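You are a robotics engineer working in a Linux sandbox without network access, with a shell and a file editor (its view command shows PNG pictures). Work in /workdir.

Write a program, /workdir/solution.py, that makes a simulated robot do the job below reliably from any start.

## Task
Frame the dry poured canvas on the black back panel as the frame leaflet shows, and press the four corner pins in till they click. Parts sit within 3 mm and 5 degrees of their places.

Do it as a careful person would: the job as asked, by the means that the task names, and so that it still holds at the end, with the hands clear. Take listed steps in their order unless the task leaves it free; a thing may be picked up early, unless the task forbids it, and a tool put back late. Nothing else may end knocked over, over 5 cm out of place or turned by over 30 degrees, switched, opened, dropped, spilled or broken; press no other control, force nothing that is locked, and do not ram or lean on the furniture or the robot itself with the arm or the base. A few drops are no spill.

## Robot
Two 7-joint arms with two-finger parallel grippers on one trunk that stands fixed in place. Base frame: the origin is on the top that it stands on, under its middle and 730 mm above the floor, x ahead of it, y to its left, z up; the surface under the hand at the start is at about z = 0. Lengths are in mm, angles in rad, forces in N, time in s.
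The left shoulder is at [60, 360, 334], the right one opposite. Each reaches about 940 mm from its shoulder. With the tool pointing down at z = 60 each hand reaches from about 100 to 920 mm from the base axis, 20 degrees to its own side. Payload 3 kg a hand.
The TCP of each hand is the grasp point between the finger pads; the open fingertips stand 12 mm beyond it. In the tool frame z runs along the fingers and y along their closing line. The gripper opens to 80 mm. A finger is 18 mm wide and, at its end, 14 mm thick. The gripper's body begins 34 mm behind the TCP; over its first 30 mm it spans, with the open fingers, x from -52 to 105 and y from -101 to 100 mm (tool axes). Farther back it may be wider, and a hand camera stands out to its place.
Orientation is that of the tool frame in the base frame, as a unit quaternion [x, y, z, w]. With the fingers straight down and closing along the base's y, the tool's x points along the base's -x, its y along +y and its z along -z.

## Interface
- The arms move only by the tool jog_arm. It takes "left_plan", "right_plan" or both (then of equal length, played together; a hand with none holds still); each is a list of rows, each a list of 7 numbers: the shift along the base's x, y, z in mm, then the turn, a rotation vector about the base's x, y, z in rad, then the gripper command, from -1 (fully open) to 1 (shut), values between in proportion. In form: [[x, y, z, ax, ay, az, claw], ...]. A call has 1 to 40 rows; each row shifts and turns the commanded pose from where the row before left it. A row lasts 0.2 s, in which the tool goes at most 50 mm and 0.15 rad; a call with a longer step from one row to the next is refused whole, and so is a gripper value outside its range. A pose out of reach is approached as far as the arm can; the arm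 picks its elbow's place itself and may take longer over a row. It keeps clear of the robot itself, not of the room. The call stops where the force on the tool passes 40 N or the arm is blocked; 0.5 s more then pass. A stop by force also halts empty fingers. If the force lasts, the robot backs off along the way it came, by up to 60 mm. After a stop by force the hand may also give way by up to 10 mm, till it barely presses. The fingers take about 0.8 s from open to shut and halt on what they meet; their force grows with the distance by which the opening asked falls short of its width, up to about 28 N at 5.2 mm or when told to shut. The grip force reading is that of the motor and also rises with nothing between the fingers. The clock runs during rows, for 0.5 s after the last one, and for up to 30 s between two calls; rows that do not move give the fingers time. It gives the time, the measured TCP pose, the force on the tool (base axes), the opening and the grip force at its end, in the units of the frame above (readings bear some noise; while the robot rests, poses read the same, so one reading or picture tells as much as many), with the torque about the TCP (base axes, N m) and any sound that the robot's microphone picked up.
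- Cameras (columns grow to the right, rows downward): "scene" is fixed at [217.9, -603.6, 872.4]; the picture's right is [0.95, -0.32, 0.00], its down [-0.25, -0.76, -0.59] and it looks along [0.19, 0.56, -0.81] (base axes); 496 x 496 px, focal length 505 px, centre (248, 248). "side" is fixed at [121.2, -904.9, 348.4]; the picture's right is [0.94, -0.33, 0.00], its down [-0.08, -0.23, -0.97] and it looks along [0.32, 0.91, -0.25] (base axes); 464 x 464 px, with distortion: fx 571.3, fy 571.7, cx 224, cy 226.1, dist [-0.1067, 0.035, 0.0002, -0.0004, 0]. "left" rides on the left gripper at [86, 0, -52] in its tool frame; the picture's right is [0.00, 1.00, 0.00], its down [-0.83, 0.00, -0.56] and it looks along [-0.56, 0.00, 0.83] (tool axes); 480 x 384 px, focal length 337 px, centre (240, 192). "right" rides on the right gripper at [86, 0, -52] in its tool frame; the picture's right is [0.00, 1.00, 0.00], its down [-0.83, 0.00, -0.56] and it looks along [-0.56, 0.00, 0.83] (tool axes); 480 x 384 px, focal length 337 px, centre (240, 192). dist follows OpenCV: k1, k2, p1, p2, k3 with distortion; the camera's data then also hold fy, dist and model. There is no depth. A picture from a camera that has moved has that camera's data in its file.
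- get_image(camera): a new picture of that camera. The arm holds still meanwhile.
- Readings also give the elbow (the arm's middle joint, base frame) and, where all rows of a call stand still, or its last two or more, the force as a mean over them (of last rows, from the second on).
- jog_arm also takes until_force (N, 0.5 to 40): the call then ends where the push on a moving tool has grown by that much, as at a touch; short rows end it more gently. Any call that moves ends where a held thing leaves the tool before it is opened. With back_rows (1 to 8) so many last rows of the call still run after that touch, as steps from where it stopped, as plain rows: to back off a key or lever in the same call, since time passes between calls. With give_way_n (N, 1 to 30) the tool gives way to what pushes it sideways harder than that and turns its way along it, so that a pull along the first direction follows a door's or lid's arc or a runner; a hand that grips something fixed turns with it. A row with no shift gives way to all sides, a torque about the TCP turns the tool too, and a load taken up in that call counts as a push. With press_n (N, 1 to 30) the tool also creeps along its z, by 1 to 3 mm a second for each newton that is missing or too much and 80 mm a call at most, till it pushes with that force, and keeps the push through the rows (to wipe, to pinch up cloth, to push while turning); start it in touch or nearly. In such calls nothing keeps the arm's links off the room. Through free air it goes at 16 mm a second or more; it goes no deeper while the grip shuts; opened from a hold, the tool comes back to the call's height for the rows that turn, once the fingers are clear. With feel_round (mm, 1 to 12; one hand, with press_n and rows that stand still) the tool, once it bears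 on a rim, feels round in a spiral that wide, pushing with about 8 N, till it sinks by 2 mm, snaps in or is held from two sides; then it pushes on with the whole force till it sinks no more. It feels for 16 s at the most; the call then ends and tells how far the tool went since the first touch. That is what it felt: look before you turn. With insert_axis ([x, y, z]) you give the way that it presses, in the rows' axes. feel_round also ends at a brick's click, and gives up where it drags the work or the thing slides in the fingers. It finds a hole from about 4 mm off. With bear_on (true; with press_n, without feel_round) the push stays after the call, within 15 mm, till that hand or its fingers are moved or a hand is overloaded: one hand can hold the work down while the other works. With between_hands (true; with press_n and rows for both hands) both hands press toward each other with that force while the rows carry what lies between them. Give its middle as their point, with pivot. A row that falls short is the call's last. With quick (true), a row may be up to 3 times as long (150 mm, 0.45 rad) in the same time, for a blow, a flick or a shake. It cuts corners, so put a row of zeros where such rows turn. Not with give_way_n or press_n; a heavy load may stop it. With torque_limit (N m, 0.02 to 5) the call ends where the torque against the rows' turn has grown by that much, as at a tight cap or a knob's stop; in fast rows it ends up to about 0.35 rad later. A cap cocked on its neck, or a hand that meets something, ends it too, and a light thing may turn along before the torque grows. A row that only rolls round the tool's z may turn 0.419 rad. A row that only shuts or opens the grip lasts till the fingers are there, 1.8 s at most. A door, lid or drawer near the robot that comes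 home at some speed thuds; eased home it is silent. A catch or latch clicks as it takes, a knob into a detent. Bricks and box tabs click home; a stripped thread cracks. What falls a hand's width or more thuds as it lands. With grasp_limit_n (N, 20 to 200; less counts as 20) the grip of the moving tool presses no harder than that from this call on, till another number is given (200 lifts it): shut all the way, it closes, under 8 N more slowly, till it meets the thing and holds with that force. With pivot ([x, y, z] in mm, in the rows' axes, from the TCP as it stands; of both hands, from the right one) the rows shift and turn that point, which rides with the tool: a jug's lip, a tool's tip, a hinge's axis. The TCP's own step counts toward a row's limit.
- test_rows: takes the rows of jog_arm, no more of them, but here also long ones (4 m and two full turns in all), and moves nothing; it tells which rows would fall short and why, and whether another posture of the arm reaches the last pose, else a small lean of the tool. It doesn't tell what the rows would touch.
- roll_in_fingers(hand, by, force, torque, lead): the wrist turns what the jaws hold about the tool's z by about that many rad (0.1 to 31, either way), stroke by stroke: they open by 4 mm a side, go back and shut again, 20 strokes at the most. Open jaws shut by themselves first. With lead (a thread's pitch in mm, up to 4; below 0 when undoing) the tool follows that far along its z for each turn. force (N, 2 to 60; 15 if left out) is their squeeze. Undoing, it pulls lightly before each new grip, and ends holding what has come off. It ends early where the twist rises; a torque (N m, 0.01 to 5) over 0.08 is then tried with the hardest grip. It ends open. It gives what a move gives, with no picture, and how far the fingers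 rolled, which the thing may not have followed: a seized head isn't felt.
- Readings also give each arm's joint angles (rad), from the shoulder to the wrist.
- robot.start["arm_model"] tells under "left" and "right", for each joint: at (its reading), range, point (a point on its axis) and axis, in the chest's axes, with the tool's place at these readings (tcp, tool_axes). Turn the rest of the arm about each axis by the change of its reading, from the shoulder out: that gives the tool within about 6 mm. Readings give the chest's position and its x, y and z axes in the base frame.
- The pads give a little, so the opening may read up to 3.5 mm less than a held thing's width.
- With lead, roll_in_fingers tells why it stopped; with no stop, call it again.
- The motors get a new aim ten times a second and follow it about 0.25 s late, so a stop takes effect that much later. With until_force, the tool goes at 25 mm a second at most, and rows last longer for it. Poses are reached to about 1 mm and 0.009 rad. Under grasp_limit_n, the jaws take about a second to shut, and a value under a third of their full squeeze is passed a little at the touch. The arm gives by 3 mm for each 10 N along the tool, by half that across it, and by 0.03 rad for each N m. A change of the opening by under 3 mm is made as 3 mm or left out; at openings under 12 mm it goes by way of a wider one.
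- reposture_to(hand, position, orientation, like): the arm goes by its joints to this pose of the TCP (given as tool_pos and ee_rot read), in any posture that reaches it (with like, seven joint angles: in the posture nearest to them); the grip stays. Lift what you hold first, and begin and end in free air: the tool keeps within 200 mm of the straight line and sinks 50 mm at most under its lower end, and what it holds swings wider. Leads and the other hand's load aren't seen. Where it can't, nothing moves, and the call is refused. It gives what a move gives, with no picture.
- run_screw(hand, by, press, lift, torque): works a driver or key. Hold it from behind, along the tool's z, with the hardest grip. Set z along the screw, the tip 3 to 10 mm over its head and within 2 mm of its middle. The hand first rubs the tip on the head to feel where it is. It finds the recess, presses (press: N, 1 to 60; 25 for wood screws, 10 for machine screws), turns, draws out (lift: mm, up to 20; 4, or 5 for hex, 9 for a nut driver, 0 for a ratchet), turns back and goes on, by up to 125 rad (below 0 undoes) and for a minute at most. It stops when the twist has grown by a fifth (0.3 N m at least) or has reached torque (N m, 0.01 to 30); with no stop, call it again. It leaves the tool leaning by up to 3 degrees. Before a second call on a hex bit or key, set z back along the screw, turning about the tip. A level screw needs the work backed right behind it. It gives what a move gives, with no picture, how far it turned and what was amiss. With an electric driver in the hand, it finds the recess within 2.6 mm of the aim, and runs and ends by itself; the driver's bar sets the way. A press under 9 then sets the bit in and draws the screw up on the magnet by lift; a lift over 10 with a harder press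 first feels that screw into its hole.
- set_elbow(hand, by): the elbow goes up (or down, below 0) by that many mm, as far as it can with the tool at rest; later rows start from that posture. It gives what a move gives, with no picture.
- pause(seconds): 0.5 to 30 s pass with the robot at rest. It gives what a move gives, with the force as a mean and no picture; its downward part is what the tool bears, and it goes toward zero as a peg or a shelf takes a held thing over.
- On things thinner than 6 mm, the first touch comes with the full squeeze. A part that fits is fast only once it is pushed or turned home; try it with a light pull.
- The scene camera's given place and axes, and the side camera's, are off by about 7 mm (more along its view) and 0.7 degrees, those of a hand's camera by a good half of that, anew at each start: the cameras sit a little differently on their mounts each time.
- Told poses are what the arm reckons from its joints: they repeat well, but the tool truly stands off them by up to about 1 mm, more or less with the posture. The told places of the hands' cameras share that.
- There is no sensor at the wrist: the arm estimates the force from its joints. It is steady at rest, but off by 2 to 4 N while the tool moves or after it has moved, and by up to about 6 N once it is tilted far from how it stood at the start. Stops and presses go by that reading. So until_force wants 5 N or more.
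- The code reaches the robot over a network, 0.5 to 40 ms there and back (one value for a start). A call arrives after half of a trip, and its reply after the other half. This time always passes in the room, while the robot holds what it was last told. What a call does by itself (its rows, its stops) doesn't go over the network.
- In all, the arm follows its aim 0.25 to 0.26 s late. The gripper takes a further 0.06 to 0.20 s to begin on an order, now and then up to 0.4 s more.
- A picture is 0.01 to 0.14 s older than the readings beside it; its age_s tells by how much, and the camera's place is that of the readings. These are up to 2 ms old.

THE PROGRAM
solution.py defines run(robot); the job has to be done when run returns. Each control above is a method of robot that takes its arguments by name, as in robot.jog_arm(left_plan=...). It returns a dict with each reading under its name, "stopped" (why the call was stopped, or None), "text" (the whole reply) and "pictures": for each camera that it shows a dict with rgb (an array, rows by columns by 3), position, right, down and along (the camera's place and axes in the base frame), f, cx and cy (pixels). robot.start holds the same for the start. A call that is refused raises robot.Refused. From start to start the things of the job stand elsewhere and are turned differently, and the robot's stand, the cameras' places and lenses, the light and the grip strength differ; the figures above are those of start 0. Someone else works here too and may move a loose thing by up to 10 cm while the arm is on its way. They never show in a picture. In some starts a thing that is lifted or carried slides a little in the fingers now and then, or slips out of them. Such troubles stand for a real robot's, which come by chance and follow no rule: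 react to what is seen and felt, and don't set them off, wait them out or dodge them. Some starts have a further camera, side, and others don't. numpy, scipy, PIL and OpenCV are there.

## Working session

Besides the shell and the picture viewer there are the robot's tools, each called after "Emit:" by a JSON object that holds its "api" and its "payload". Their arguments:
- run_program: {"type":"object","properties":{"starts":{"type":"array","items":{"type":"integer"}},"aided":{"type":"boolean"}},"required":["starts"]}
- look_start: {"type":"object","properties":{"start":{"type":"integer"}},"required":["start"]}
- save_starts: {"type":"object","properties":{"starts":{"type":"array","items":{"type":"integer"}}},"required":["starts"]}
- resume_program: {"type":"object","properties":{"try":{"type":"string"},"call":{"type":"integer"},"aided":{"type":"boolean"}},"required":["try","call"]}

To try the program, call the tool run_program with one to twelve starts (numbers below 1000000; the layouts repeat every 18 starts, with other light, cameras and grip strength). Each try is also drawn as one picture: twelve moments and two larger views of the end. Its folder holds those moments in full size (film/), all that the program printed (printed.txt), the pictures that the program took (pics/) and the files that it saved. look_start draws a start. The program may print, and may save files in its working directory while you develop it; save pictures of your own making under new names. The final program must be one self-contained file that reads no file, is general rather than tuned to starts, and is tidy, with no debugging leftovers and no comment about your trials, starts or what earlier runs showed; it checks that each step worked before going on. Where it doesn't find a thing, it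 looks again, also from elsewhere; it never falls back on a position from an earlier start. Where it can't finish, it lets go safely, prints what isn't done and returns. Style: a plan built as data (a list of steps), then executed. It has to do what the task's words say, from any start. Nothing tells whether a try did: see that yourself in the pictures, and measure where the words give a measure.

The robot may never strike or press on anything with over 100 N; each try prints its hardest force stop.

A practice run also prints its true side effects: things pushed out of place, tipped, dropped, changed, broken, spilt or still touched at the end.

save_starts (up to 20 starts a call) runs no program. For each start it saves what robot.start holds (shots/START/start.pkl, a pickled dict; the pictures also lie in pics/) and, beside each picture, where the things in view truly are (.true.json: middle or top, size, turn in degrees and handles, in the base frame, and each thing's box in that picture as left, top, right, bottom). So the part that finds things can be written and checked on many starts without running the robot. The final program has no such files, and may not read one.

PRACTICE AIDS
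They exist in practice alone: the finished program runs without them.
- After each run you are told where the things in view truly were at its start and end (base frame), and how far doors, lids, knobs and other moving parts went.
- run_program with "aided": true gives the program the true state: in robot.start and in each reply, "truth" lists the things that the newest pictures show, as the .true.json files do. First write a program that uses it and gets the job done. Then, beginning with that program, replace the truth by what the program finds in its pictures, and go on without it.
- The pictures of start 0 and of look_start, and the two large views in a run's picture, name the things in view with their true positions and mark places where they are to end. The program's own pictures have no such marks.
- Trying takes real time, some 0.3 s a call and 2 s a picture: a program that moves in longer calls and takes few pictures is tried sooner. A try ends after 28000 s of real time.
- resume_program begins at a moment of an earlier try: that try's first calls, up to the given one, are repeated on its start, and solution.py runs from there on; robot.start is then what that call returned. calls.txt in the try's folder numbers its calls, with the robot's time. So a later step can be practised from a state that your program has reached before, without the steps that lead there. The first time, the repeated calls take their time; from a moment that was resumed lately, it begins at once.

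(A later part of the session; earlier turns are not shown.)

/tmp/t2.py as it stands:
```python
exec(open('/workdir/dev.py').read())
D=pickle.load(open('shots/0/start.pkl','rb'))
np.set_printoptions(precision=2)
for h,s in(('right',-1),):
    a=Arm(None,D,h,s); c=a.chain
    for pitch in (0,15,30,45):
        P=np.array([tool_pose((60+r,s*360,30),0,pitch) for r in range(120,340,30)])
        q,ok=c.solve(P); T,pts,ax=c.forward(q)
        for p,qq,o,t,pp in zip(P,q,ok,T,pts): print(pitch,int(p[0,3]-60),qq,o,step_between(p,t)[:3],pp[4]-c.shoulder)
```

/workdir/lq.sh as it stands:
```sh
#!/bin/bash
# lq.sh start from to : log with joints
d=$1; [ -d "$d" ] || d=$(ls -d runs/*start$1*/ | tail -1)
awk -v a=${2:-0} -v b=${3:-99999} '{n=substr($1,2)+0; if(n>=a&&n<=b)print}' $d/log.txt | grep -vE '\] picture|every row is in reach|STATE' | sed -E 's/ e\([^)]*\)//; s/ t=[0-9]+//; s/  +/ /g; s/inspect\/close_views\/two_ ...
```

```bash
cd /workdir && cat src/i_skills.py
```

```text
# ---------------------------------------------------------------------------------------------
# Looking closely.
# ---------------------------------------------------------------------------------------------

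MOST_LOOKS = 20
LEVELS = (0, 12, 45)


def two_views(shop, arm, points, distance, boxes):
    """Two pictures of these points from different sides, each where the boxes hide few of them."""
    shop.make_way(arm)
    middle, relief = points.mean(0), shop.room_for(arm)
    poses = np.array([looking_at(middle, distance * k, yaw, pitch)
                      for k in (1, 1.3, 1.8) for yaw in range(0, 360, 20) for pitch in (-15, 5, 20, 34, 55)])
    eyes = clouds_at(poses, CAMERA_PLACE[None])[:, 0]
    sights = eyes - middle
    costs = summed(2 * np.log(np.linalg.norm(sights, axis=1) / distance),
                   lambda k: tightness(relief, clouds_at(poses[k], OPEN_HAND_SKIN), (10, 20), (25, 40)))
    costs = summed(hand_costs([arm], poses, relief, costs)[0],
                   lambda k: [4 * hidden(eye, points, boxes).mean() for eye in eyes[k]])
    arm.gap, views = FULL_OPENING, []
    while len(views) < 2 and np.isfinite(costs.min()):
        turns = [np.linalg.norm(step_between(arm.aim, T)[3:]) for T in poses]
        k = np.argmin(costs + 0.3 * np.array(turns))
        costs[k] = np.inf
        if shop.within_reach(arm, poses[k]):
            views.append(shop.look(arm, poses[k]))
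            costs += 5 * ramp(unit(sights) @ unit(sights[k]), 0.8, 0.95)
    return views


def close_views(shop, arm, shape, T, boxes):
    return two_views(shop, arm, apply(T, shape.core[::2]), 150 + 0.45 * max(shape.size), boxes)


def search(shop, shape):
    """Looks for the missing parts of a shape, each time where one is likeliest to lie unseen."""
    relief, boxes, odds = shop.relief(), shop.scenery + shop.boxes(), shop.odds[shape]
    spots = apply(shop.bench, SPOTS)
    spots[:, 2] = relief.under(spots) + 6
    odds[spots[:, 2] > 80] = 0
    near = np.linalg.norm(spots[::7, None] - spots, axis=2) < 90
    for _ in range(MOST_LOOKS):
        patch = near[np.argmax(near @ odds)]
        points = spots[patch][np.argsort(-odds[patch])[:60]]
        odds[patch] *= 0.5
        views = two_views(shop, shop.nearer_arm(points[0]), points, 270, boxes)
        for view in views:
            odds[view.shows(spots, boxes) & (np.linalg.norm(view.project(spots) - view.centre, axis=1) < 170)] *= 0.35
        if views:
            shop.sight_parts(views, LEVELS)
        if not shop.missing([shape]):
            return
    raise Stuck(f"a {shape.name} is nowhere to be seen")


def floor_of(shop, part):
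    """The relief of what a loose part may rest on, or None for one that sits on pegs or in a hole."""
    if part.shape is PIN and part.T[2, 2] > 0.9 or misfit(shop, part) < 22:
        return None
    return shop.relief(*(other for other in shop.parts if other.place[2] >= part.place[2]))


def apart(shape, A, B):
    """How far any point of a shape is at pose A from where it is at pose B."""
    points = np.array([TIP, -TIP]) if shape is PIN else shape.skin
    return np.linalg.norm(apply(A, points) - apply(B, points), axis=1).max()


def nearest_seat(shop, part):
    return min(alike(part.shape, shop.bench @ np.array(SEATS[part.shape])), key=lambda S: apart(part.shape, S, part.T))


def misfit(shop, part):
    return apart(part.shape, nearest_seat(shop, part), part.T)


def lose(shop, part, why, views=()):
    shop.forget(part)
    if views:
        shop.sight_parts(views, LEVELS)
    raise Trouble(f"a {part.shape.name} {why}")


def inspect(shop, arm, part):
    """Measures where a part is, from close by."""
    boxes = shop.scenery + shop.boxes(part)
    views = close_views(shop, arm, part.shape, part.T, boxes)
    guesses = [part.T]
    if part.shape is CANVAS:
        level = shift(*part.place[:2], SEATS[CANVAS][0][2, 3] + 5) @ turn("z", heading(part.T[:3, 0]))
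        guesses += [level @ turn("z", a) @ shift(5) @ turn("y", 4.5) @ turn("z", -a) for a in (0, 90, 180, 270)]
    score, seen = settled([(part.shape, T) for T in guesses], views, boxes, floor_of(shop, part))
    if score < 0.45:
        lose(shop, part, "is not where it was", views)
    part.T = seen.T


def last_look(shop, part, *arms):
    """Measures once more, from just above it, where on the level a part is."""
    steep, views = abs(part.T[2, :3]) > 0.7, [arm.look() for arm in arms]
    score, T = fit(part.shape, part.T, views, np.r_[3 * ~steep, 3 * steep], shop.scenery + shop.boxes(part), (12, 8, 5, 3, 2, 2))
    if score < 0.3 or math.dist(T[:3, 3], part.place) > 4:
        lose(shop, part, "has been moved")
    part.T = T


def look_at_load(shop, arm):
    """Measures how a part sits in the fingers. Gives the picture."""
    view, part = arm.look(), arm.load
    closing = abs(arm.hold[1, :3]) > 0.7
    spread = np.r_[np.where(closing, 0.7, 2), np.where(closing, 4, 1.5)]
    anchors = [TIP, HEAD] if part.shape is PIN else [apply(inverse(arm.hold), 6 * UP)]
    score, T = fit(part.shape, arm.T @ arm.hold, [view], spread, shop.boxes(), (16, 12, 8, 5, 3, 2, 2), anchors=anchors)
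    if score > 0.3:
        arm.hold = inverse(arm.T) @ T
    part.T = arm.T @ arm.hold
    return view


# ---------------------------------------------------------------------------------------------
# Taking parts and setting them down.
# ---------------------------------------------------------------------------------------------

def hover_over(shop, T, height):
    """The tool pose above T whose fingers are that far above all that is near them."""
    (room,) = shop.relief().headroom(finger_clouds(T[None], 0, 20), 2)
    return shift(z=max(height - room[0], height)) @ T


def take(shop, pick):
    arm, part, relief = pick.arm, pick.part, shop.relief(pick.part)
    gaps = [gap for gap in (8, 6, 4.5, 3.5)
            if relief.headroom(finger_clouds((part.T @ pick.grip)[None], pick.width, gap), 3)[0] > 0.7]
    arm.gap = pick.width + 2 * max(gaps, default=LEAST_GAP)
    shop.go(arm, hover_over(shop, part.T @ pick.grip, 20))
    last_look(shop, part, arm)
    goal = part.T @ pick.grip
    arm.move(hover_over(shop, goal, 4), speed=8)
    if arm.touch(goal, 8, 3) and arm.T[2, 3] > goal[2, 3] + 1.2:
        raise Trouble(f"the fingers met something beside a {part.shape.name}")
    miss = apply(inverse(arm.T), goal[:3, 3]) * (1, 0, 1)
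    arm.set_gap(0)
    (width,) = widths_across(part.shape, pick.square[None])
    if not width - 4 < arm.opening < pick.width + 2:
        raise Trouble(f"the fingers missed a {part.shape.name}")
    arm.load, arm.hold = part, shift(*miss) @ inverse(pick.square)
    arm.move(shift(z=12) @ arm.aim, speed=4)
    arm.move(shift(z=25) @ arm.aim, speed=8)
    look_at_load(shop, arm)


def let_go(shop, arm):
    part = arm.load
    part.T = arm.T @ arm.hold
    arm.load = None
    arm.set_gap(arm.opening + 1 + 2 * RELEASE_GAP)
    arm.move(hover_over(shop, arm.aim, 20), speed=8)
    return part


def best_landing(shop, arm, targets, most_drop):
    """The best of the target poses for what a hand holds, and how far above it to let go; or None."""
    part, grip = arm.load, inverse(arm.hold)
    costs, drops = landings([arm], part.shape, grip[None], np.array(targets), shop.relief(), most_drop)
    for k in np.argsort(costs[0, 0])[:8]:
        if np.isfinite(costs[0, 0, k]) and shop.within_reach(arm, shift(z=drops[0, k]) @ targets[k] @ grip):
            return targets[k], drops[0, k]
    return None


def resting_places(shop, arm):
    """Yields poses on level ground, well clear of the frame, for what a hand holds, as (cost, pose).
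    A pin that cannot be laid flat is let go at a slant."""
    shape, grip, relief = arm.load.shape, inverse(arm.hold), shop.relief()
    spots = [(x, y) for x in range(-210, 121, 30) for y in range(-350, 351, 25) if max(abs(x), abs(y)) > 170]
    for slant in (0, -13, 13, -26, 26) if shape is PIN else (0,):
        stances = alike(PIN, [turn("y", slant) @ LYING]) if shape is PIN else np.array([turn("x", a) for a in (0, 90, -90)])
        stance = stances[np.argmin((stances @ grip)[:, 2, 2])]
        stance = shift(z=-apply(stance, shape.skin)[:, 2].min()) @ stance
        targets = np.array([shop.bench @ shift(x, y) @ turn("z", yaw) @ stance for x, y in spots for yaw in range(0, 360, 45)])
        clouds = clouds_at(targets, shape.skin[::3])
        low, near, far = relief.under(clouds, -6).min(1), relief.under(clouds, 12).max(1), relief.under(clouds, 40).max(1)
        targets[:, 2, 3] += low
        level = (near - low < 1) & (low < BOARD_TOP + 1)
        costs = np.where(level, ramp(far - low, 0, 30) + ramp(abs(targets[:, 1, 3] - shop.bench[1, 3]), 200, 600), np.inf)
        costs = summed(costs, lambda k: landings([arm], shape, grip[None], targets[k], relief, 3)[0][0, 0])
        yield from ((costs[k] + abs(slant) / 13, targets[k]) for k in np.argsort(costs)[:np.isfinite(costs).sum()][:90:3])


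def lay_down(shop, arm):
    """Lays what a hand holds where it is best to be taken again."""
    shape, options = arm.load.shape, []
    relief = Relief(shop.frame_before(shape), shop.relief())
    for cost, T in resting_places(shop, arm):
        best = min((total for total, _ in options), default=np.inf)
        if best - cost < 1.2 + 0.2 * len(options) + 0.8 * (shape is not PIN):
            break
        if shop.within_reach(arm, T @ inverse(arm.hold)):
            most = min(best - cost, BY_THE_OTHER_HAND + BY_THE_TABLE)
            options.append((cost + pick_cost(shop.arms, Part(shape, T), shop.free_seats(shape), relief, most), T))
    if not options:
        raise Trouble(f"there is no room to lay down a {shape.name}")
    target = min(options, key=lambda option: option[0])[1]
    shop.go(arm, shift(z=20) @ target @ inverse(arm.hold))
    look_at_load(shop, arm)
    goal = target @ inverse(arm.hold)
    arm.move(shift(z=6) @ goal, speed=6)
    arm.touch(shift(z=-1) @ goal, 6)
    let_go(shop, arm).T = target


def crowding(relief, place):
    """How much stands round a place, from 0 to 1."""
    around = np.concatenate([radius * circle(24)[0] for radius in (25, 50, 90, 130)])
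    return ramp(relief.under(place + around), BOARD_TOP, 100).mean()


def can_slide(points, way, relief, margin):
    (room,) = relief.headroom(points + np.linspace(0, 1, 24)[:, None, None] * way, margin)
    return room.min() > min(room[0], 0) - 2


def ways_out(part, relief):
    """Shifts, roughly along its length, over which a part can slide; the most helpful first."""
    along, ways = unit(part.T[:3, part.shape.long_axis] * (1, 1, 0)), []
    for angle, length in itertools.product((0, 20, -20, 180, 160, -160), (20, 45, 75)):
        way = length * apply(turn("z", angle), along)
        if can_slide(apply(part.T, part.shape.skin), way, relief, 1):
            ways.append((10 * crowding(relief, part.place + way) + length / 100, way))
    return [way for _, way in sorted(ways, key=lambda pair: pair[0])]


def strokes_along(pin, frame, length, relief):
    """Ways to push a pin's head along the x axis of a frame on the ground under it, with the side of
    a lower rail whose +x end dips to the ground, as (cost, poses of the rail)."""
    behind = apply(inverse(frame) @ pin.T, PIN.skin)[:, 0].min() - 16
    for side, (beyond, dip) in itertools.product(BOTH, ((30, 4), (28, 9), (26, 14), (22, 19), (16, 19), (15, 28))):
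        blade = shift(0, side * beyond, 2) @ turn("z", 90 * side) @ turn("y", dip) @ shift(-100, 0, 17)
        poses = np.array([frame @ shift(x) @ blade for x in np.linspace(behind, length - 17, 2 + length // 20)])
        if relief.headroom(clouds_at(poses, LOWER_RAIL.skin), 3)[0].min() > 1:
            yield (dip - beyond) / 10, poses


def strokes(shop, pin):
    """Strokes that push a pin to where it can be taken, as (cost, poses of the rail, shift of the
    pin), cheapest first."""
    relief, head, ways, found = shop.relief(pin), apply(pin.T, HEAD), [], []
    for angle, length in itertools.product(range(0, 360, 10), (70, 130, 190, 250)):
        frame = shift(*head[:2], relief.under(head)) @ turn("z", angle)
        way = length * frame[:3, 0]
        in_range = within(apply(inverse(shop.bench), head + way)[:2], 0.85 * SEARCHED)
        if in_range and can_slide(apply(frame, 8 * circle(8)[0]), way, relief, 3):
            ways.append((crowding(relief, head + way), way, list(strokes_along(pin, frame, length, relief))))
    for _, way, options in sorted((way for way in ways if way[2]), key=lambda way: way[0])[:10]:
        later = pick_cost(shop.arms, Part(PIN, shift(*way) @ pin.T), [], relief, AWKWARD)
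        found += [(cost + later + np.linalg.norm(way) / 150, poses, way) for cost, poses in options if later < AWKWARD]
    return sorted(found, key=lambda stroke: stroke[0])


def sweep(shop, pin):
    """Takes a loose lower rail by one end, and pushes a pin into the open with the other. Tells
    whether there was a way to do that."""
    grips, relief = GRIPS[LOWER_RAIL], shop.relief(pin)
    grips = grips.square[(grips.detours == DIRECT) & (grips.square[:, 0, 3] < -35) & (grips.square[:, 2, 3] < 20)]
    widths = widths_across(LOWER_RAIL, grips)
    ends = [(rail, turn("z", a)) for rail in shop.parts if rail.shape is LOWER_RAIL and not rail.seated for a in (0, 180)]
    taking = np.array([pick_costs(shop.arms, rail.T @ spin @ grips, widths, shop.relief(rail)) for rail, spin in ends])
    for _, poses, way in strokes(shop, pin) if ends else ():
        costs = taking + np.max([hand_costs(shop.arms, T @ grips, relief) for T in poses[[0, len(poses) // 2, -1]]], 0)
        for e, a, g in zip(*np.unravel_index(np.argsort(costs, None)[:4], costs.shape)):
            (rail, spin), arm = ends[e], shop.arms[a]
            if costs[e, a, g] < 8 and all(shop.within_reach(arm, T @ grips[g]) for T in (rail.T @ spin, *poses[[0, -1]])):
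                inspect(shop, arm, rail)
                take(shop, Pick(costs[e, a, g], rail, arm, spin @ grips[g], spin @ grips[g], widths[g], BY_THE_TABLE))
                shop.go(arm, shift(z=30) @ poses[0] @ spin @ inverse(arm.hold))
                look_at_load(shop, arm)
                start, end = poses[[0, -1]] @ spin @ inverse(arm.hold)
                arm.move(shift(z=-2.5) @ start, start, speed=4)
                arm.touch(end, 10, 5)
                pin.T = shift(*way) @ pin.T
                arm.move(shift(z=30) @ arm.aim, speed=5)
                look_at_load(shop, arm)
                lay_down(shop, arm)
                inspect(shop, arm, pin)
                return True
    return False


def drag(shop, part):
    """Presses shut fingertips on a part that cannot be gripped, and draws it towards the open."""
    shape, relief, own = part.shape, shop.relief(part), Relief(part.boxes)
    spots = part.place + np.outer((-0.42, -0.25, 0, 0.25, 0.42), part.T[:3, shape.long_axis] * max(shape.size))
    spots[:, 2] = own.under(spots, 1)
    frames = [shift(*spot) @ turn("z", yaw) for spot in spots for yaw in range(0, 360, 15)]
    poses = np.array([tips_at(frame, lean, 0) for frame in frames for lean in (-25, -15, 0, 20, 38)])
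    on_top = own.headroom(finger_clouds(poses, 0, 0), 0)[0] > -2.5

    def costs_at(poses):
        (room,) = relief.headroom(finger_clouds(poses, 0, 0), 2)
        return hand_costs(shop.arms, poses, relief, np.where(on_top & (room > 2), 3 * (1 + poses[:, 2, 2]), np.inf))

    at_first = costs_at(poses)
    on_top &= np.isfinite(at_first.min(0))
    for way in ways_out(part, relief):
        costs = at_first + costs_at(shift(*way / 2) @ poses) + costs_at(shift(*way) @ poses)
        for a, k in zip(*np.unravel_index(np.argsort(costs, None)[:6], costs.shape)):
            arm, spot = shop.arms[a], inverse(part.T) @ poses[k]
            if np.isfinite(costs[a, k]) and shop.within_reach(arm, poses[k]) and arm.reaches(shift(*way) @ poses[k]):
                arm.gap = 0
                shop.go(arm, hover_over(shop, poses[k], 20))
                last_look(shop, part, arm)
                arm.move(shift(z=5) @ part.T @ spot, speed=6)
                arm.touch(shift(z=-3) @ part.T @ spot, 6, 1.5)
                arm.move(shift(*way) @ arm.aim, speed=3, exact=False, press_n=8, insert_axis=[0, 0, -1])
                part.T = shift(*way) @ part.T
                arm.move(hover_over(shop, arm.T, 20), speed=8)
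                return
    raise Trouble(f"there is no way to take a {shape.name}")


def hand_over(shop, giver):
    """Passes a bar that is held by its top and bottom to the other hand, which takes its sides.
    Tells whether there was room for that."""
    taker, part, own = shop.other(giver), giver.load, inverse(giver.hold)
    taken = placed(own, HAND_BOXES + finger_boxes(0, 60))
    hand = np.concatenate([HAND_SKIN, skin(finger_boxes(0, 50), 6)])
    grips = [G for G, detour in zip(GRIPS[part.shape].square, GRIPS[part.shape].detours)
             if detour < BY_THE_OTHER_HAND and not any(inside(apply(G @ shift(z=z), hand), taken, 5).any() for z in (0, -20, -40))]
    ahead = 90 * giver.side * np.sign(own[0, 3])
    places = np.array([shift(x, 0, 300) @ turn("z", ahead + yaw) @ turn("x", math.copysign(roll, -own[1, 2]))
                       for x in (350, 420) for yaw in (-25, 0, 25) for roll in (35, 45, 55)])
    if not grips:
        return False
    costs = hand_costs([taker], (places[:, None] @ grips).reshape(-1, 4, 4), shop.relief()).reshape(len(places), -1)
    costs += hand_costs([giver], places @ own, shop.relief()).T + [abs(G[0, 3]) / 60 + G[2, 3] / 10 for G in grips]
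    if not np.isfinite(costs.min()):
        return False
    place, grip = (options[k] for options, k in zip((places, grips), np.unravel_index(costs.argmin(), costs.shape)))
    shop.go(giver, place @ own)
    look_at_load(shop, giver)
    goal, taker.gap = part.T @ grip, 45
    shop.travel(taker, shift(0, 110 * taker.side) @ goal @ shift(z=-40))
    if not taker.move(goal @ shift(z=-40), goal, speed=5, until_force=10):
        taker.set_gap(0)
    if abs(taker.opening - part.shape.size[1]) < 3:
        taker.load, taker.hold, giver.load = part, inverse(grip), None
    empty = giver if taker.load else taker
    empty.set_gap(55)
    empty.move(empty.aim @ shift(z=-40), shift(0, 110 * empty.side) @ empty.aim @ shift(z=-40), speed=10)
    shop.park(empty)
    if empty is taker:
        raise Trouble(f"a {part.shape.name} did not pass from hand to hand")
    look_at_load(shop, taker)
    return True


# ---------------------------------------------------------------------------------------------
# Putting parts in their seats.
# ---------------------------------------------------------------------------------------------

def spiral(count, lengthwise, crosswise):
    """Level offsets that cover the ground evenly from the middle outwards, about so far apart."""
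    k = np.arange(count)
    return np.sqrt(k / np.pi)[:, None] * np.c_[lengthwise * np.sin(2.4 * k), crosswise * np.cos(2.4 * k), 0 * k]


def feel_in(arm, goal, offsets, rim, depth, force):
    """Lowers what a hand holds at one offset after another, till it sinks past the height of a rim
    on its way down to a depth. Both are heights above the goal. Tells whether it did."""
    for offset in offsets:
        aim = shift(*offset) @ goal
        arm.move(shift(z=max(rim + 3 - (arm.aim - goal)[2, 3], 0)) @ arm.aim, shift(z=rim + 3) @ aim, speed=2)
        for _ in range(3):
            if not arm.touch(shift(z=depth) @ aim, force, 1.2) or (arm.T - goal)[2, 3] > rim - 0.8:
                break
        if (arm.T - goal)[2, 3] < (rim + depth) / 2:
            return True
    return False


def lower_pin(arm, target, drop):
    """Tells whether the pin went into its hole."""
    goal, rim = target @ inverse(arm.hold), FIRST_MEETS[PIN]
    offsets = apply(turn("z", heading(goal[:3, 1]) + 90), spiral(12, 2.9, 2.1))
    if not feel_in(arm, goal, offsets, rim, rim - 10, 6):
        return False
    arm.touch(shift(z=drop + 1 - (arm.aim - goal)[2, 3]) @ arm.aim, 14, 2)
    return True


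def levelled(T):
    """The pose of a bar that is stood upright on the middle line of its underside."""
    return shift(*apply(T, -17 * UP) + 17 * UP) @ turn("z", heading(T[:3, 0]))


def edge_in(arm, target):
    """An upper rail only just fits between the lower ones, so its far end goes in first and feels
    for its neighbour. Gives the target as that shows it to be, or None."""
    grip = inverse(arm.hold)
    frame = levelled(target) @ turn("z", 180 * (grip[0, 3] > 0))

    def at(x, z, dip):
        return frame @ shift(x + 80, 0, z - 17) @ turn("y", dip) @ shift(-80, 0, 17) @ inverse(frame) @ target @ grip

    arm.move(at(-5, 25, 4), speed=3)
    if arm.touch(at(-5, 13, 4), 8) or not arm.touch(at(6, 13, 4), 7, 0.4):
        return None
    x = frame[:3, 0] @ (arm.aim - at(0, 13, 4))[:3, 3]
    if arm.touch(at(x, 12, 0), 9, 1.5):
        return None
    return shift(*(x - 1.3) * frame[:3, 0]) @ target


def lower_bar(shop, arm, target, drop):
    """Tells whether the bar went onto its pegs."""
    shape, offsets = arm.load.shape, spiral(16, 1.8, 1.4)
    if shape is UPPER_RAIL:
        target, offsets = edge_in(arm, target), spiral(10, 0.5, 1.7)
    if target is None:
        return False
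    goal = target @ inverse(arm.hold)
    if not feel_in(arm, goal, apply(turn("z", heading(target[:3, 0])), offsets), PEG_HEIGHT, max(drop, 3), 9):
        return False
    arm.touch(shift(z=drop - 1.5 * (shape is SPACER) - (arm.aim - goal)[2, 3]) @ arm.aim, 9, 1.2)
    if shape in RAILS:
        upright = shift(*(arm.aim - goal)[:2, 3]) @ levelled(target) @ inverse(arm.hold)
        arm.set_gap(arm.opening + 4.5)
        arm.move(hover_over(shop, upright, 1), speed=1.5)
    return True


def seat(shop, arm):
    """Takes what a hand holds to a free seat, and lets go once it is felt to have gone in. Tells
    whether a seat was within the hand's reach."""
    part, shape = arm.load, arm.load.shape
    for _ in range(2):
        landing = best_landing(shop, arm, ways_in(shape, shop.free_seats(shape)), MOST_DROP[shape])
        if landing is None:
            return False
        shop.go(arm, shift(z=FIRST_MEETS[shape] + 20) @ landing[0] @ inverse(arm.hold))
        look_at_load(shop, arm)
        landing = best_landing(shop, arm, landing[:1], MOST_DROP[shape] + 0.5)
        if landing and (lower_pin(arm, *landing) if shape is PIN else lower_bar(shop, arm, *landing)):
            let_go(shop, arm)
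            part.T = shift(z=9 * (shape is PIN)) @ nearest_seat(shop, part)
            return True
        arm.move(shift(z=15) @ arm.aim, speed=3)
        look_at_load(shop, arm)
    raise Trouble(f"a {shape.name} does not go into its seat")


def press_pin(shop, pin):
    """Presses a pin home with shut fingertips, and feels how high its head then stands."""
    hole = nearest_seat(shop, pin)
    poses = np.array([tool_pose(apply(hole, FINGERTIP * UP - TIP), yaw) for yaw in range(0, 360, 30)])
    costs = hand_costs(shop.arms, poses, shop.relief(pin)) + [[arm is not shop.arm_at_work()] for arm in shop.arms]
    a, k = np.unravel_index(costs.argmin(), costs.shape)
    arm, home = shop.arms[a], poses[k]
    arm.gap = 0
    shop.go(arm, shift(z=45) @ home)
    shop.readings["heard"] = ""
    for force, speed in ((6, 3), (18, 1.5), (26, 1.5), (34, 1.5)):
        arm.touch(shift(z=-0.4 * force - 4) @ home, force, speed)
        proud = arm.T[2, 3] - home[2, 3]
        if proud < -4 or proud < 1.5 and force > 6 and "snap" in shop.readings["heard"]:
            break
    arm.move(shift(z=45) @ home, speed=10)
    if proud < -4:
        lose(shop, pin, "is not in its hole")
    pin.T, pin.seated = shift(z=max(proud, 0)) @ hole, proud < 1.5


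def lay_canvas(shop, canvas):
    """Squeezes the canvas between the open fingers of both hands and carries it onto the spacers.
    Its far side goes down first and is drawn against its spacer, so that the near side clears the other."""
    holds = {arm: tool_pose((0, 90 * arm.side, 5.5), -90 * arm.side) for arm in (shop.left, shop.right)}

    def facing():
        return max(alike(CANVAS, [canvas.T]), key=lambda T: T[0, 0])

    def carry(*poses, speed, **options):
        return drive({arm: [T @ hold for T in poses] for arm, hold in holds.items()}, speed, **options)

    def between_hands():
        return np.mean([(arm.T @ inverse(hold))[:3, 3] for arm, hold in holds.items()], 0)

    shop.park(shop.right)
    for arm, hold in holds.items():
        arm.gap = FULL_OPENING
        shop.travel(arm, shift(40, 0, 110) @ facing() @ hold)
    last_look(shop, canvas, *holds)
    T = facing()
    carry(shift(z=30) @ T, speed=12)
    if carry(T, speed=5, until_force=8):
        raise Trouble("the fingers met something beside the canvas")
    drive({arm: [arm.aim] * 10 for arm in holds}, 5, exact=False, between_hands=True, press_n=15)
    if not 162 < math.dist(*(arm.T[:3, 3] for arm in holds)) < 173:
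        raise Trouble("the hands missed the canvas")
    T = T @ shift(y=apply(inverse(T), between_hands())[1])
    holds = {arm: inverse(T) @ arm.aim for arm in holds}
    (seat_pose,) = shop.free_seats(CANVAS)
    carry(shift(z=10) @ T, speed=3)
    carry(shift(15, 0, 88 - T[2, 3]) @ T, shift(z=88 - seat_pose[2, 3]) @ seat_pose, shift(z=18) @ seat_pose, speed=10)
    home = shift(*seat_pose[:3, 3] + 18 * UP - between_hands()) @ seat_pose
    way_in = [(4, 16, 5), (4, 8, 5), (-2, 8, 5), (-2, 4.5, 0), (0, 4, 0)]
    carry(*(home @ shift(x, 0, z) @ turn("y", dip) for x, z, dip in way_in), speed=1.5)
    carry(shift(z=-3) @ home, speed=1.5, until_force=8)
    drive({arm: [shift(0, 8 * arm.side) @ arm.aim, shift(0, 8 * arm.side, 25) @ arm.aim, shift(50, 8 * arm.side, 80) @ arm.aim]
           for arm in holds}, 8)
    canvas.T = seat_pose
    for arm in shop.arms:
        shop.park(arm)
```

```bash
cd /workdir && cat src/k_job.py exp/t2.py exp/rec.py
```

```text
# ---------------------------------------------------------------------------------------------
# The job.
# ---------------------------------------------------------------------------------------------

SPARE_TRIES = 8


def picks_of(shop, part, to_seat):
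    return picks_for(shop.arms, part, shop.free_seats(part.shape) if to_seat else [], shop.relief(part))


def first_within_reach(shop, picks):
    return next((pick for pick in itertools.islice(picks, 40) if shop.within_reach(pick.arm, pick.part.T @ pick.grip)), None)


def move(shop, part, to_seat):
    """Takes a part to a free seat if that is wanted and can be done, or else to a better place."""
    pick = first_within_reach(shop, picks_of(shop, part, to_seat))
    if pick is None:
        return part.shape is PIN and sweep(shop, part) or drag(shop, part)
    take(shop, pick)
    if to_seat and pick.detour < BY_THE_TABLE and seat(shop, pick.arm):
        return
    handed = pick.detour >= BY_THE_OTHER_HAND and hand_over(shop, pick.arm)
    lay_down(shop, shop.other(pick.arm) if handed else pick.arm)


def sits(shop, part):
    """Whether a part lies flat in a seat. A bar that is down so far can only be on its pegs."""
    ends = [(s * part.shape.size[0] / 2, 0, 0) for s in BOTH]
    off = apply(part.T, ends) - apply(nearest_seat(shop, part), ends)
    if part.shape is CANVAS:
        return misfit(shop, part) < 4.5 and np.linalg.norm(off.mean(0)[:2]) < 2.3
    return part.shape is not PIN and misfit(shop, part) < 7 and abs(off[:, 2]).max() < 3


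def on_panel(shop, part):
    return inside(apply(part.T, part.shape.skin), [box((-100, 100), (-100, 100), (PANEL_TOP, 200), shop.bench)]).any()


def in_hole(shop, pin):
    return pin.T[2, 2] > 0.97 and any(math.dist(S[:2, 3], pin.place[:2]) < 4 for S in shop.free_seats(PIN))


def next_part(shop, shape):
    """The part to deal with next, and the arm for it. What lies on the panel comes first."""
    loose = [part for part in shop.parts if not part.seated]
    for part in loose:
        if part.shape is shape and (misfit(shop, part) < 12 or shape is PIN and in_hole(shop, part)):
            return part, shop.arm_at_work()
    parts = [part for part in loose if on_panel(shop, part)] or [part for part in loose if part.shape is shape]
    picks = [pick for part in parts if part.shape in GRIPS
             for pick in itertools.islice(picks_of(shop, part, part.shape is shape), 1)]
    if picks:
        pick = min(picks, key=lambda pick: pick.cost)
        return pick.part, pick.arm
    return parts[0], shop.nearer_arm(parts[0].place)


def advance(shop, shape):
    """Looks at one part, and does what brings the parts of this shape nearer to their seats."""
    if shop.missing([shape]):
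        search(shop, shape)
    part, arm = next_part(shop, shape)
    if part.shape is PIN is shape and in_hole(shop, part):
        return press_pin(shop, part)
    inspect(shop, arm, part)
    if part.shape is shape and sits(shop, part):
        part.T, part.seated = shift(*part.place[:2], nearest_seat(shop, part)[2, 3]) @ turn("z", heading(part.T[:3, 0])), True
    elif part.shape is CANVAS:
        lay_canvas(shop, part)
    else:
        move(shop, part, part.shape is shape)


def recover(shop):
    """Brings the hands, empty, up out of whatever went wrong."""
    shop.arm_at_work().shunned.append(shop.arm_at_work().goal)
    for arm in shop.arms:
        if arm.load and arm.opening < 1.5:
            arm.load.T = arm.T @ arm.hold
            shop.forget(arm.load)
            arm.load = None
        if arm.load:
            arm.move(shift(z=20) @ arm.aim, speed=6, exact=False)
            lay_down(shop, arm)
        elif arm.T[2, 3] < 120:
            arm.set_gap(min(max(arm.gap, arm.opening + 2 * RELEASE_GAP), FULL_OPENING))
            arm.move(hover_over(shop, arm.aim, 20), speed=8)


def persist(shop, action, done, tries):
    """Repeats an action till something is done, and recovers from each trouble on the way."""
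    troubled = any(arm.load for arm in shop.arms)
    for _ in range(tries):
        try:
            if troubled:
                recover(shop)
            troubled = False
            if done():
                return
            action()
        except Trouble as trouble:
            print(f"Trying again: {trouble}.")
            troubled = True
    if troubled or not done():
        raise Stuck("it was tried too often")


def assemble(shop, shape):
    persist(shop, lambda: advance(shop, shape), lambda: not shop.free_seats(shape), 4 * len(SEATS[shape]) + SPARE_TRIES)


def free_pins(shop):
    """Moves those pins into the open that the frame would box in, or that no hand can reach."""
    free = []

    def waiting():
        return [part for part in shop.parts if part.shape is PIN and part not in free]

    def free_one():
        if shop.missing([PIN]):
            search(shop, PIN)
        pin, bars = waiting()[0], [part for part in shop.parts if part.shape is not PIN]
        framed = Relief(shop.frame_before(PIN), shop.relief(pin, *bars))
        later = first_within_reach(shop, picks_for(shop.arms, pin, shop.free_seats(PIN), framed, AWKWARD))
        now = first_within_reach(shop, picks_for(shop.arms, pin, [], shop.relief(pin), later.cost - 1 if later else AWKWARD))
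        if later and not now:
            return free.append(pin)
        inspect(shop, now.arm if now else shop.nearer_arm(pin.place), pin)
        if now or not sweep(shop, pin):
            move(shop, pin, False)

    with contextlib.suppress(Stuck):
        persist(shop, free_one, lambda: not waiting() and not shop.missing([PIN]), 8 + SPARE_TRIES)


def clear_hands(shop):
    persist(shop, lambda: [shop.park(arm) for arm in shop.arms], lambda: all(arm.parked for arm in shop.arms), 4)


def give_up(shop):
    """Sets down whatever the hands hold, and takes them clear."""
    with contextlib.suppress(Trouble):
        recover(shop)
    for arm in shop.arms:
        with contextlib.suppress(Trouble):
            if arm.load:
                arm.touch(shift(z=FINGERTIP - arm.aim[2, 3]) @ arm.aim, 6, 5)
                let_go(shop, arm)
            shop.park(arm)


Step = collections.namedtuple("Step", "words action arguments")

PLAN = [
    Step("find the back panel and the parts", survey, ()),
    Step("set the two spacers on their pegs", assemble, (SPACER,)),
    Step("lay the canvas on the spacers", assemble, (CANVAS,)),
    Step("move pins out of the frame's way", free_pins, ()),
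    Step("set the two lower rails on their pegs", assemble, (LOWER_RAIL,)),
    Step("set the two upper rails across them", assemble, (UPPER_RAIL,)),
    Step("press the four corner pins in", assemble, (PIN,)),
    Step("take the hands clear", clear_hands, ()),
]


def run(robot):
    shop = Shop(robot)
    for number, step in enumerate(PLAN):
        try:
            step.action(shop, *step.arguments)
        except (Trouble, Stuck) as trouble:
            give_up(shop)
            print(f"Giving up: {trouble}. Not done: {'; '.join(step.words for step in PLAN[number:])}.")
            return
    print("The canvas is framed.")
import functools
def truth_of(part_shape,place):
    N={'spacer':'canvas spacer','lower rail':'lower frame rail','upper rail':'upper frame rail','pin':'corner pin','canvas':'dry poured canvas'}
    tr=[t for t in (REC.views[-1]['truth'] or []) if t['name']==N.get(part_shape.name)]
    if not tr: return ''
    t=min(tr,key=lambda t:math.dist(t['centre'],place)); return 'true-est %s tilt %s'%(np.array(t['centre'])-place,t.get('tilt'))
def deg(T): return untwist(T)*[1,1,1,57.3,57.3,57.3]
def wrap(name,after=None,before=None):
    f=globals()[name]
    def g(*a,**k):
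        if before: before(*a,**k)
        r=f(*a,**k)
        if after: after(r,sys._getframe(1).f_code.co_name,*a,**k)
        return r
    globals()[name]=g
def _fit(r,who,shape,T,*a,**k):
    if who in('last_look','look_at_load','lay_canvas','watch'): note(who,shape.name,'%.2f'%r[0],deg(inverse(T)@r[1]),truth_of(shape,r[1][:3,3]))
wrap('fit',_fit)
def _low(r,who,*a): note('LOWERED',r,'drop %.1f'%a[-1])
wrap('lower_bar',_low); wrap('lower_pin',_low)
wrap('edge_in',lambda r,who,arm,t:note('EDGE',r if r is None else (r-t)[:3,3]))
_feel=feel_in
def feel_in(arm,goal,offsets,*a):
    seen=[]
    def gen():
        for o in offsets:
            yield o
            seen.append(round(float((arm.T-goal)[2,3]),1))
    r=_feel(arm,goal,gen(),*a); note('FELT',arm.load.shape.name,r,seen,'end',(arm.T-goal)[:3,3],'depth %.1f'%a[1]); return r
def _settled(r,who,g,*a):
    if who=='inspect': note('inspect',g[0][0].name,'%.2f'%r[0],deg(inverse(g[0][1])@r[1].T),truth_of(g[0][0],r[1].place),'at',apply(inverse(SHOP.bench),r[1].place),'misfit %.1f'%misfit(SHOP,r[1]))
wrap('settled',_settled)
def _sighted(r,who,*a):
    for s,p in r: note('sighted',p.shape.name,'%.2f'%s,apply(inverse(SHOP.bench),p.place),'up %.2f'%p.T[2,2],'level',a[-1])
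wrap('sighted',_sighted)
def desc(p):
    G=p.square; skew=math.degrees(np.linalg.norm(step_between(G,p.grip)[3:]))
    if p.part.shape is PIN: d='l%d%s'%(round(math.degrees(math.asin(-G[2,2]))),'' if G[2,0]<1e-6 else 'f')+('E' if abs(G[2,1])>.5 else 's' if apply(G,(0,0,8))[2]<12 else '')
    else: d='o%d/p%d'%(apply(G,(0,0,12))[0],round(math.degrees(math.asin(G[0,2]))))
    return '%s %s %s%.1f(%s k%d d%.1f)'%(p.part.shape.name,apply(inverse(SHOP.bench),p.part.place),p.arm.name[0].upper(),p.cost,d,round(skew),p.detour)
wrap('take',before=lambda shop,pick:note('PICK',desc(pick)))
wrap('best_landing',lambda r,who,*a:r or note('NO LANDING'))
wrap('ways_out',lambda r,who,part,rel:note('DRAG',part.shape.name,apply(inverse(SHOP.bench),part.place),[w[:2].round() for w in r[:3]]))
wrap('sweep',lambda r,who,shop,pin:note('DRAG swept',r,apply(inverse(SHOP.bench),pin.place)),lambda shop,pin:note('DRAG sweep',apply(inverse(SHOP.bench),pin.place)))
wrap('hand_over',lambda r,*a:note('HANDOVER',r))
wrap('let_go',lambda r,who,*a:who=='lay_down' and note('LAID',apply(inverse(SHOP.bench),r.place)))
STATES={}
def keep(shop,*a):
    STATES[REC.n]=dict(bench=shop.bench,scenery=shop.scenery,parts=[(p.shape.name,p.T,p.seated) for p in shop.parts],lost=list(shop.lost),odds={k.name:v.astype(np.float16) for k,v in shop.odds.items()},lens=[(a.lens.error,a.lens.board_tints) for a in shop.arms],gaps=[a.gap for a in shop.arms],model=shop.readings['arm_model'],step=STEP)
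    pickle.dump(STATES,open('states.pkl','wb')); note('STATE',*[x.name for x in a],'cpu %.0f real %.0f'%(time.process_time(),time.time()-REC.t0))
wrap('advance',before=keep); wrap('free_pins',before=keep)
_print=print
def print(*a,**k):
    if 'file' in k: return _print(*a,**k)
    note('SAYS',*a); REC.troubles+=1
    if REC.troubles>globals().get('TROUBLES',7): raise Exception('dev: too many troubles')
    if not a[0].startswith('Trying'): _print(*a)
_Shop=Shop
RESUME=globals().get('RESUME')
def Shop(robot):
    global SHOP
    if RESUME:
        s=RESUME; robot.start=dict(robot.start,arm_model=s['model']); robot.start.setdefault('chest position',[0,0,333.9])
    SHOP=shop=_Shop(robot)
    if RESUME:
        S={x.name:x for x in SEATS}; shop.bench=s['bench']; shop.scenery=s['scenery']; shop.ground=Relief(shop.scenery+placed(shop.bench,LAUNDRY+WALLS))
        for k,T,seated in s['parts']: shop.parts.append(Part(S[k],T)); shop.parts[-1].seated=seated
        shop.lost=[p for p in s['lost'] if isinstance(p,np.ndarray)]; shop.odds.update({S[k]:v.astype(float) for k,v in s.get('odds',{}).items()})
        for a,l,g in zip(shop.arms,s['lens'],s['gaps']): a.lens.error,a.lens.board_tints=l; a.gap=g
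    return shop
def _step(k,st):
    def act(shop,*a):
        global STEP; STEP=k
        if RESUME and k<RESUME['step'] or k>globals().get('LAST',99): return
        st.action(shop,*a)
    return st._replace(action=act)
PLAN=[_step(k,st._replace(action=globals()[st.action.__name__] if st.action.__name__=='free_pins' else st.action)) for k,st in enumerate(PLAN)]
real_run=run
def run(robot):
    R=Rec(robot)
    try: real_run(R)
    except Exception as e: _print(e if str(e).startswith('dev:') else traceback.format_exc()[-900:])
    note('END cpu %.0f real %.0f'%(time.process_time(),time.time()-REC.t0)); R.save()


import pickle, time, traceback, sys
class Rec:
    """dev only: logs every call, keeps every picture"""
    def __init__(s, robot):
        s.r=robot; s.start=robot.start; s.Refused=robot.Refused; s.st=dict(robot.start); s.views=[]; s.n=0; s.troubles=0; s.hp=None; s.log=open('log.txt','w'); s.t0=time.time()
        global REC; REC=s
    def p(s,*a): print(f'[{s.n}]',*a,file=s.log,flush=True)
    def who(s):
        f=sys._getframe(2); names=[]
        while f and f.f_code.co_name not in('run','real_run'):
            if f.f_code.co_name not in('drive','move','<listcomp>','<lambda>','<genexpr>','<dictcomp>','g','act','persist','assemble','advance','go','travel','look'): names.append(f.f_code.co_name)
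            f=f.f_back
        return '/'.join(names[::-1])
    def __getattr__(s,name):
        def call(**k):
            s.n+=1; who=s.who()
            if time.time()-s.t0>globals().get('BUDGET',2700): raise Exception('dev: out of time')
            try: r=getattr(s.r,name)(**k)
            except s.Refused as e: s.n-=1; s.p(name,who,'REFUSED',e,np.round(k.get('position',0)),np.round(k.get('like',0),2)); raise
            if name=='get_image':
                h=k['camera']; pic=dict(r['pictures'][h]); pic['rgb']=np.asarray(pic['rgb'],np.uint8)
                s.views.append(dict(tag=who,n=s.n,hand=h,pic=pic,state={a:b for a,b in s.st.items() if a not in('text','pictures','truth','arm_model')},truth=r.get('truth')))
                s.p('picture',len(s.views)-1,who,h)
            elif name=='test_rows': s.p('test',who,r['text'][:300].replace('\n',' '))
            else:
                s.st.update(r); hs=[h for h in('left','right') if h+'_plan' in k or k.get('hand')==h]
                snd=['# HEARD '+str(r['heard'])] if 'heard' in r else []
                hp=r.get('hardest press of base, trunk or arm so far')
                if hp!=s.hp: snd.append('# HARDEST %s'%hp); s.hp=hp
                f=lambda v,d=1:' '.join(f'{x:.{d}f}' for x in v)
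                s.p(name[:3],who,{a:b for a,b in k.items() if a in('until_force','press_n','feel_round')} or '','t=%.0f'%r['t'],*[f"{h[0].upper()}{len(k.get(h+'_plan',[]))} p({f(r[h+'_tool_pos'])}) F({f(r[h+'_contact_force'])}) w{r[h+'_gripper_width']} q({f(r[h+'_joint angles'],1)}) e({f(r[h+'_elbow'],0)})" for h in hs],*snd,r['stopped'] or '')
            return r
        return call
    def save(s,**k): pickle.dump(dict(views=s.views,start=s.start,**k),open('out.pkl','wb'))
def note(*a): REC.p('#',*a)
np.set_printoptions(precision=1,suppress=True,linewidth=200)
```

```bash
cd /workdir && cat lg.sh; ./lq.sh 195 215 262
```

```text
#!/bin/bash
# lg.sh run from to  : compact log
d=$1; [ "$d" = - ] && d=$(ls -d runs/*/ | tail -1); [ -d "$d" ] || d=$(ls -d runs/*start$1*/ | tail -1)
awk -v a=${2:-0} -v b=${3:-99999} '{n=substr($1,2)+0; if(n>=a&&n<=b)print}' $d/log.txt | grep -v '] picture' | sed -E 's/ q\([^)]*\) e\([^)]*\)//g; s/  +/ /g; s/; the commanded pose is now the measured one//' | cut -c1-${W:-230}
[215] test free_pins/free_one/sweep/within_reach/reaches/verdict left hand would fall short: row 4, 5, 6 (row 4: the arm would meet the robot's body; short by 19.0 mm and
[217] rep free_pins/free_one/sweep/insp/pass_to/swing L0 p(498.7 227.3 387.8) F(-1.3 1.1 0.4) w80.0 q(0.3 -0.3 0.0 2.2 0.0 1.2 0.2) 
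[218] rep free_pins/free_one/sweep/insp/pass_to/swing L0 p(337.1 121.2 173.6) F(-1.6 0.5 -0.5) w80.0 q(0.7 -0.2 0.0 2.8 0.1 0.7 0.6) 
[219] jog free_pins/free_one/sweep/insp/pass_to L1 p(338.3 122.3 173.6) F(-2.3 0.3 -0.4) w80.0 q(0.7 -0.2 0.0 2.8 0.1 0.7 0.6) 
[222] rep free_pins/free_one/sweep/insp/pass_to/swing L0 p(380.2 157.4 173.0) F(-0.9 -0.8 -0.1) w80.0 q(0.6 -0.2 0.0 2.8 -0.1 0.6 -1.0) 
[223] jog free_pins/free_one/sweep/insp/pass_to L1 p(379.1 157.4 173.2) F(0.0 -0.7 -0.7) w80.0 q(0.6 -0.2 -0.0 2.8 -0.1 0.6 -1.0) 
[224] # inspect lower rail 0.95 [ 0.1 -0. -0. -0.3 0. -0. ] te[-0.6 0.6 0.4] tilt 0 at [ 20.8 173.7 28.6] misfit 283.7
[224] # PICK lower rail [ 20.8 173.7 28.6] L1.8(o38/p-25 k0 d4.0)
[225] jog free_pins/free_one/sweep/take/set_gap L3 p(379.1 156.5 173.9) F(0.0 -0.4 -0.7) w35.6 q(0.6 -0.2 -0.0 2.8 -0.1 0.6 -1.0) 
[226] rep free_pins/free_one/sweep/take/pass_to/swing L0 p(417.4 121.3 80.3) F(-1.9 -0.4 -0.1) w35.6 q(0.5 0.3 0.0 2.4 0.3 0.9 -2.8) 
[227] jog free_pins/free_one/sweep/take/pass_to L1 p(417.5 121.4 80.4) F(-2.1 -1.1 -0.3) w35.6 q(0.5 0.3 0.0 2.3 0.3 0.9 -2.8) 
[228] # last_look lower rail 0.95 [-0.5 -0.3 0. 0. -0. -0. ] te[-0.1 0.9 0.4] tilt 0
[229] jog free_pins/free_one/sweep/take L3 p(417.2 121.3 64.6) F(-0.9 0.3 -0.2) w35.6 q(0.5 0.4 0.0 2.3 0.3 0.8 -2.8) 
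[230] jog free_pins/free_one/sweep/take/touch {'until_force': 8} L7 p(417.0 121.2 46.0) F(0.4 0.1 0.2) w35.6 q(0.5 0.4 0.0 2.3 0.3 0.8 -2.8) 
[231] jog free_pins/free_one/sweep/take/set_gap L3 p(417.0 121.2 46.0) F(-0.1 0.0 0.2) w19.8 q(0.5 0.4 0.0 2.3 0.3 0.8 -2.8) 
[232] jog free_pins/free_one/sweep/take L4 p(417.3 121.4 57.9) F(0.1 0.1 -2.7) w19.8 q(0.5 0.4 0.0 2.3 0.3 0.8 -2.8) 
[233] jog free_pins/free_one/sweep/take L4 p(417.1 121.7 82.7) F(-0.1 -0.3 -2.8) w19.8 q(0.5 0.3 0.1 2.4 0.2 0.9 -2.8) 
[234] # look_at_load lower rail 0.70 [-0.1 -1. 0.3 0.2 0.2 -0.1] te[-0.2 0.9 0.6] tilt 0
[235] rep free_pins/free_one/sweep/pass_to/swing L0 p(416.7 121.6 163.4) F(-1.1 0.0 -3.1) w19.8 q(0.5 0.1 0.1 2.3 0.2 1.1 -2.8) 
[236] jog free_pins/free_one/sweep/pass_to L1 p(417.0 120.5 163.2) F(-1.6 0.7 -3.2) w19.8 q(0.5 0.1 0.1 2.3 0.2 1.1 -2.8) 
[237] rep free_pins/free_one/sweep/pass_to/swing L0 p(464.3 -140.4 173.3) F(-0.6 1.8 -1.8) w19.8 q(0.8 0.6 0.1 1.6 0.2 1.2 -2.5) 
[238] rep free_pins/free_one/sweep/pass_to/swing L0 p(315.0 -376.2 149.8) F(0.1 -0.4 -1.2) w19.8 q(1.2 1.1 0.0 0.8 0.1 1.4 -2.1) 
[239] jog free_pins/free_one/sweep/pass_to L1 p(315.0 -376.5 150.7) F(-0.6 -0.6 -1.4) w19.8 q(1.2 1.1 0.0 0.8 0.1 1.4 -2.1) 
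[240] rep free_pins/free_one/sweep/pass_to/swing L0 p(269.9 -372.1 99.2) F(10.7 9.6 -0.5) w26.1 q(1.2 1.1 0.1 1.0 0.1 1.2 -2.1) 
[241] jog free_pins/free_one/sweep/pass_to L1 p(265.8 -376.7 99.8) F(11.9 10.2 -1.9) w28.7 q(1.2 1.1 0.1 1.0 0.1 1.2 -2.1) 
[242] # look_at_load lower rail 0.23 [ 0.5 1.6 -1.7 -0. -2.4 -2.1] te[ 7.9 10.6 7.3] tilt 7
[243] jog free_pins/free_one/sweep L10 p(274.7 -379.0 75.5) F(26.7 -3.5 2.8) w27.3 q(1.2 1.1 0.1 1.0 0.1 1.1 -2.1) 
[243] # SAYS Trying again: the left arm stopped short (out of reach).
[244] jog free_pins/recover L4 p(270.4 -378.3 92.1) F(20.6 0.7 -2.0) w27.4 q(1.2 1.1 0.1 1.0 0.1 1.1 -2.1) 
[246] jog free_pins/recover/lay_down/pass_to L2 p(263.5 -376.5 114.7) F(5.6 8.7 -3.0) w28.3 q(1.2 1.0 0.1 1.0 0.1 1.2 -2.1) 
[246] # SAYS Trying again: the left arm stopped short (out of reach).
[247] jog free_pins/recover L4 p(259.4 -380.5 135.5) F(-0.6 -0.1 -2.8) w19.8 q(1.2 1.0 0.0 1.0 0.2 1.2 -2.1) 
[249] rep free_pins/recover/lay_down/pass_to/swing L0 p(313.4 -376.3 185.2) F(-0.8 -0.9 -1.1) w19.8 q(1.2 1.1 0.0 0.8 0.1 1.4 -2.1) 
[250] jog free_pins/recover/lay_down/pass_to L1 p(313.4 -376.3 184.9) F(-0.6 -1.0 -0.8) w19.8 q(1.2 1.1 0.0 0.8 0.1 1.4 -2.1) 
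[251] rep free_pins/recover/lay_down/pass_to/swing L0 p(430.3 -169.4 158.7) F(-3.1 -0.8 -1.9) w19.8 q(0.9 0.6 0.1 1.6 0.2 1.1 -2.4) 
[252] rep free_pins/recover/lay_down/pass_to/swing L0 p(367.1 124.5 116.4) F(-1.3 -1.3 -2.8) w19.8 q(0.6 0.1 0.0 2.5 0.3 0.9 -2.8) 
[253] jog free_pins/recover/lay_down/pass_to L1 p(366.8 123.6 116.5) F(-0.4 -0.9 -2.7) w19.8 q(0.6 0.1 0.0 2.5 0.3 0.9 -2.8) 
[254] jog free_pins/recover/lay_down/pass_to L4 p(366.7 123.3 67.9) F(0.3 0.9 1.4) w19.8 q(0.5 0.3 0.0 2.5 0.3 0.8 -2.8) 
[255] # look_at_load lower rail 0.20 [ 0. -0.1 -0.8 0.6 0.8 -0. ] te[12.4 1. -9.2] tilt 7
[256] jog free_pins/recover/lay_down L3 p(366.8 123.1 53.2) F(0.6 1.0 2.7) w19.8 q(0.5 0.3 0.0 2.5 0.3 0.7 -2.9) 
[257] jog free_pins/recover/lay_down/touch {'until_force': 6} L4 p(366.9 123.2 51.9) F(0.1 0.7 -0.6) w19.8 q(0.5 0.3 0.0 2.5 0.3 0.7 -2.9) stopped in row 3: TOUCH
[258] jog free_pins/recover/lay_down/let_go/set_gap L3 p(365.7 123.1 52.0) F(-0.3 1.1 -0.8) w27.7 q(0.5 0.3 0.0 2.5 0.3 0.7 -2.9) 
[259] jog free_pins/recover/lay_down/let_go L5 p(366.3 123.2 86.5) F(-0.9 0.2 -2.3) w27.7 q(0.5 0.2 0.0 2.5 0.3 0.8 -2.8) 
[259] # LAID [-29.9 174.5 34.9]
[260] rep free_pins/free_one/insp/make_way/park/pass_to/swing L0 p(525.3 217.1 330.0) F(-0.1 0.0 -1.5) w27.7 q(0.4 -0.1 -0.1 2.1 0.1 1.3 -1.4) 
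[261] rep free_pins/free_one/insp/make_way/park/pass_to/swing L0 p(480.2 400.5 600.3) F(0.9 -1.5 -2.9) w27.7 q(-0.1 -0.3 -0.0 1.7 -0.0 1.7 -0.1) 
[262] jog free_pins/free_one/insp/make_way/park/pass_to L1 p(479.9 400.1 599.8) F(1.0 -1.1 -1.8) w27.7 q(-0.1 -0.3 -0.0 1.7 -0.0 1.7 -0.1) 
```

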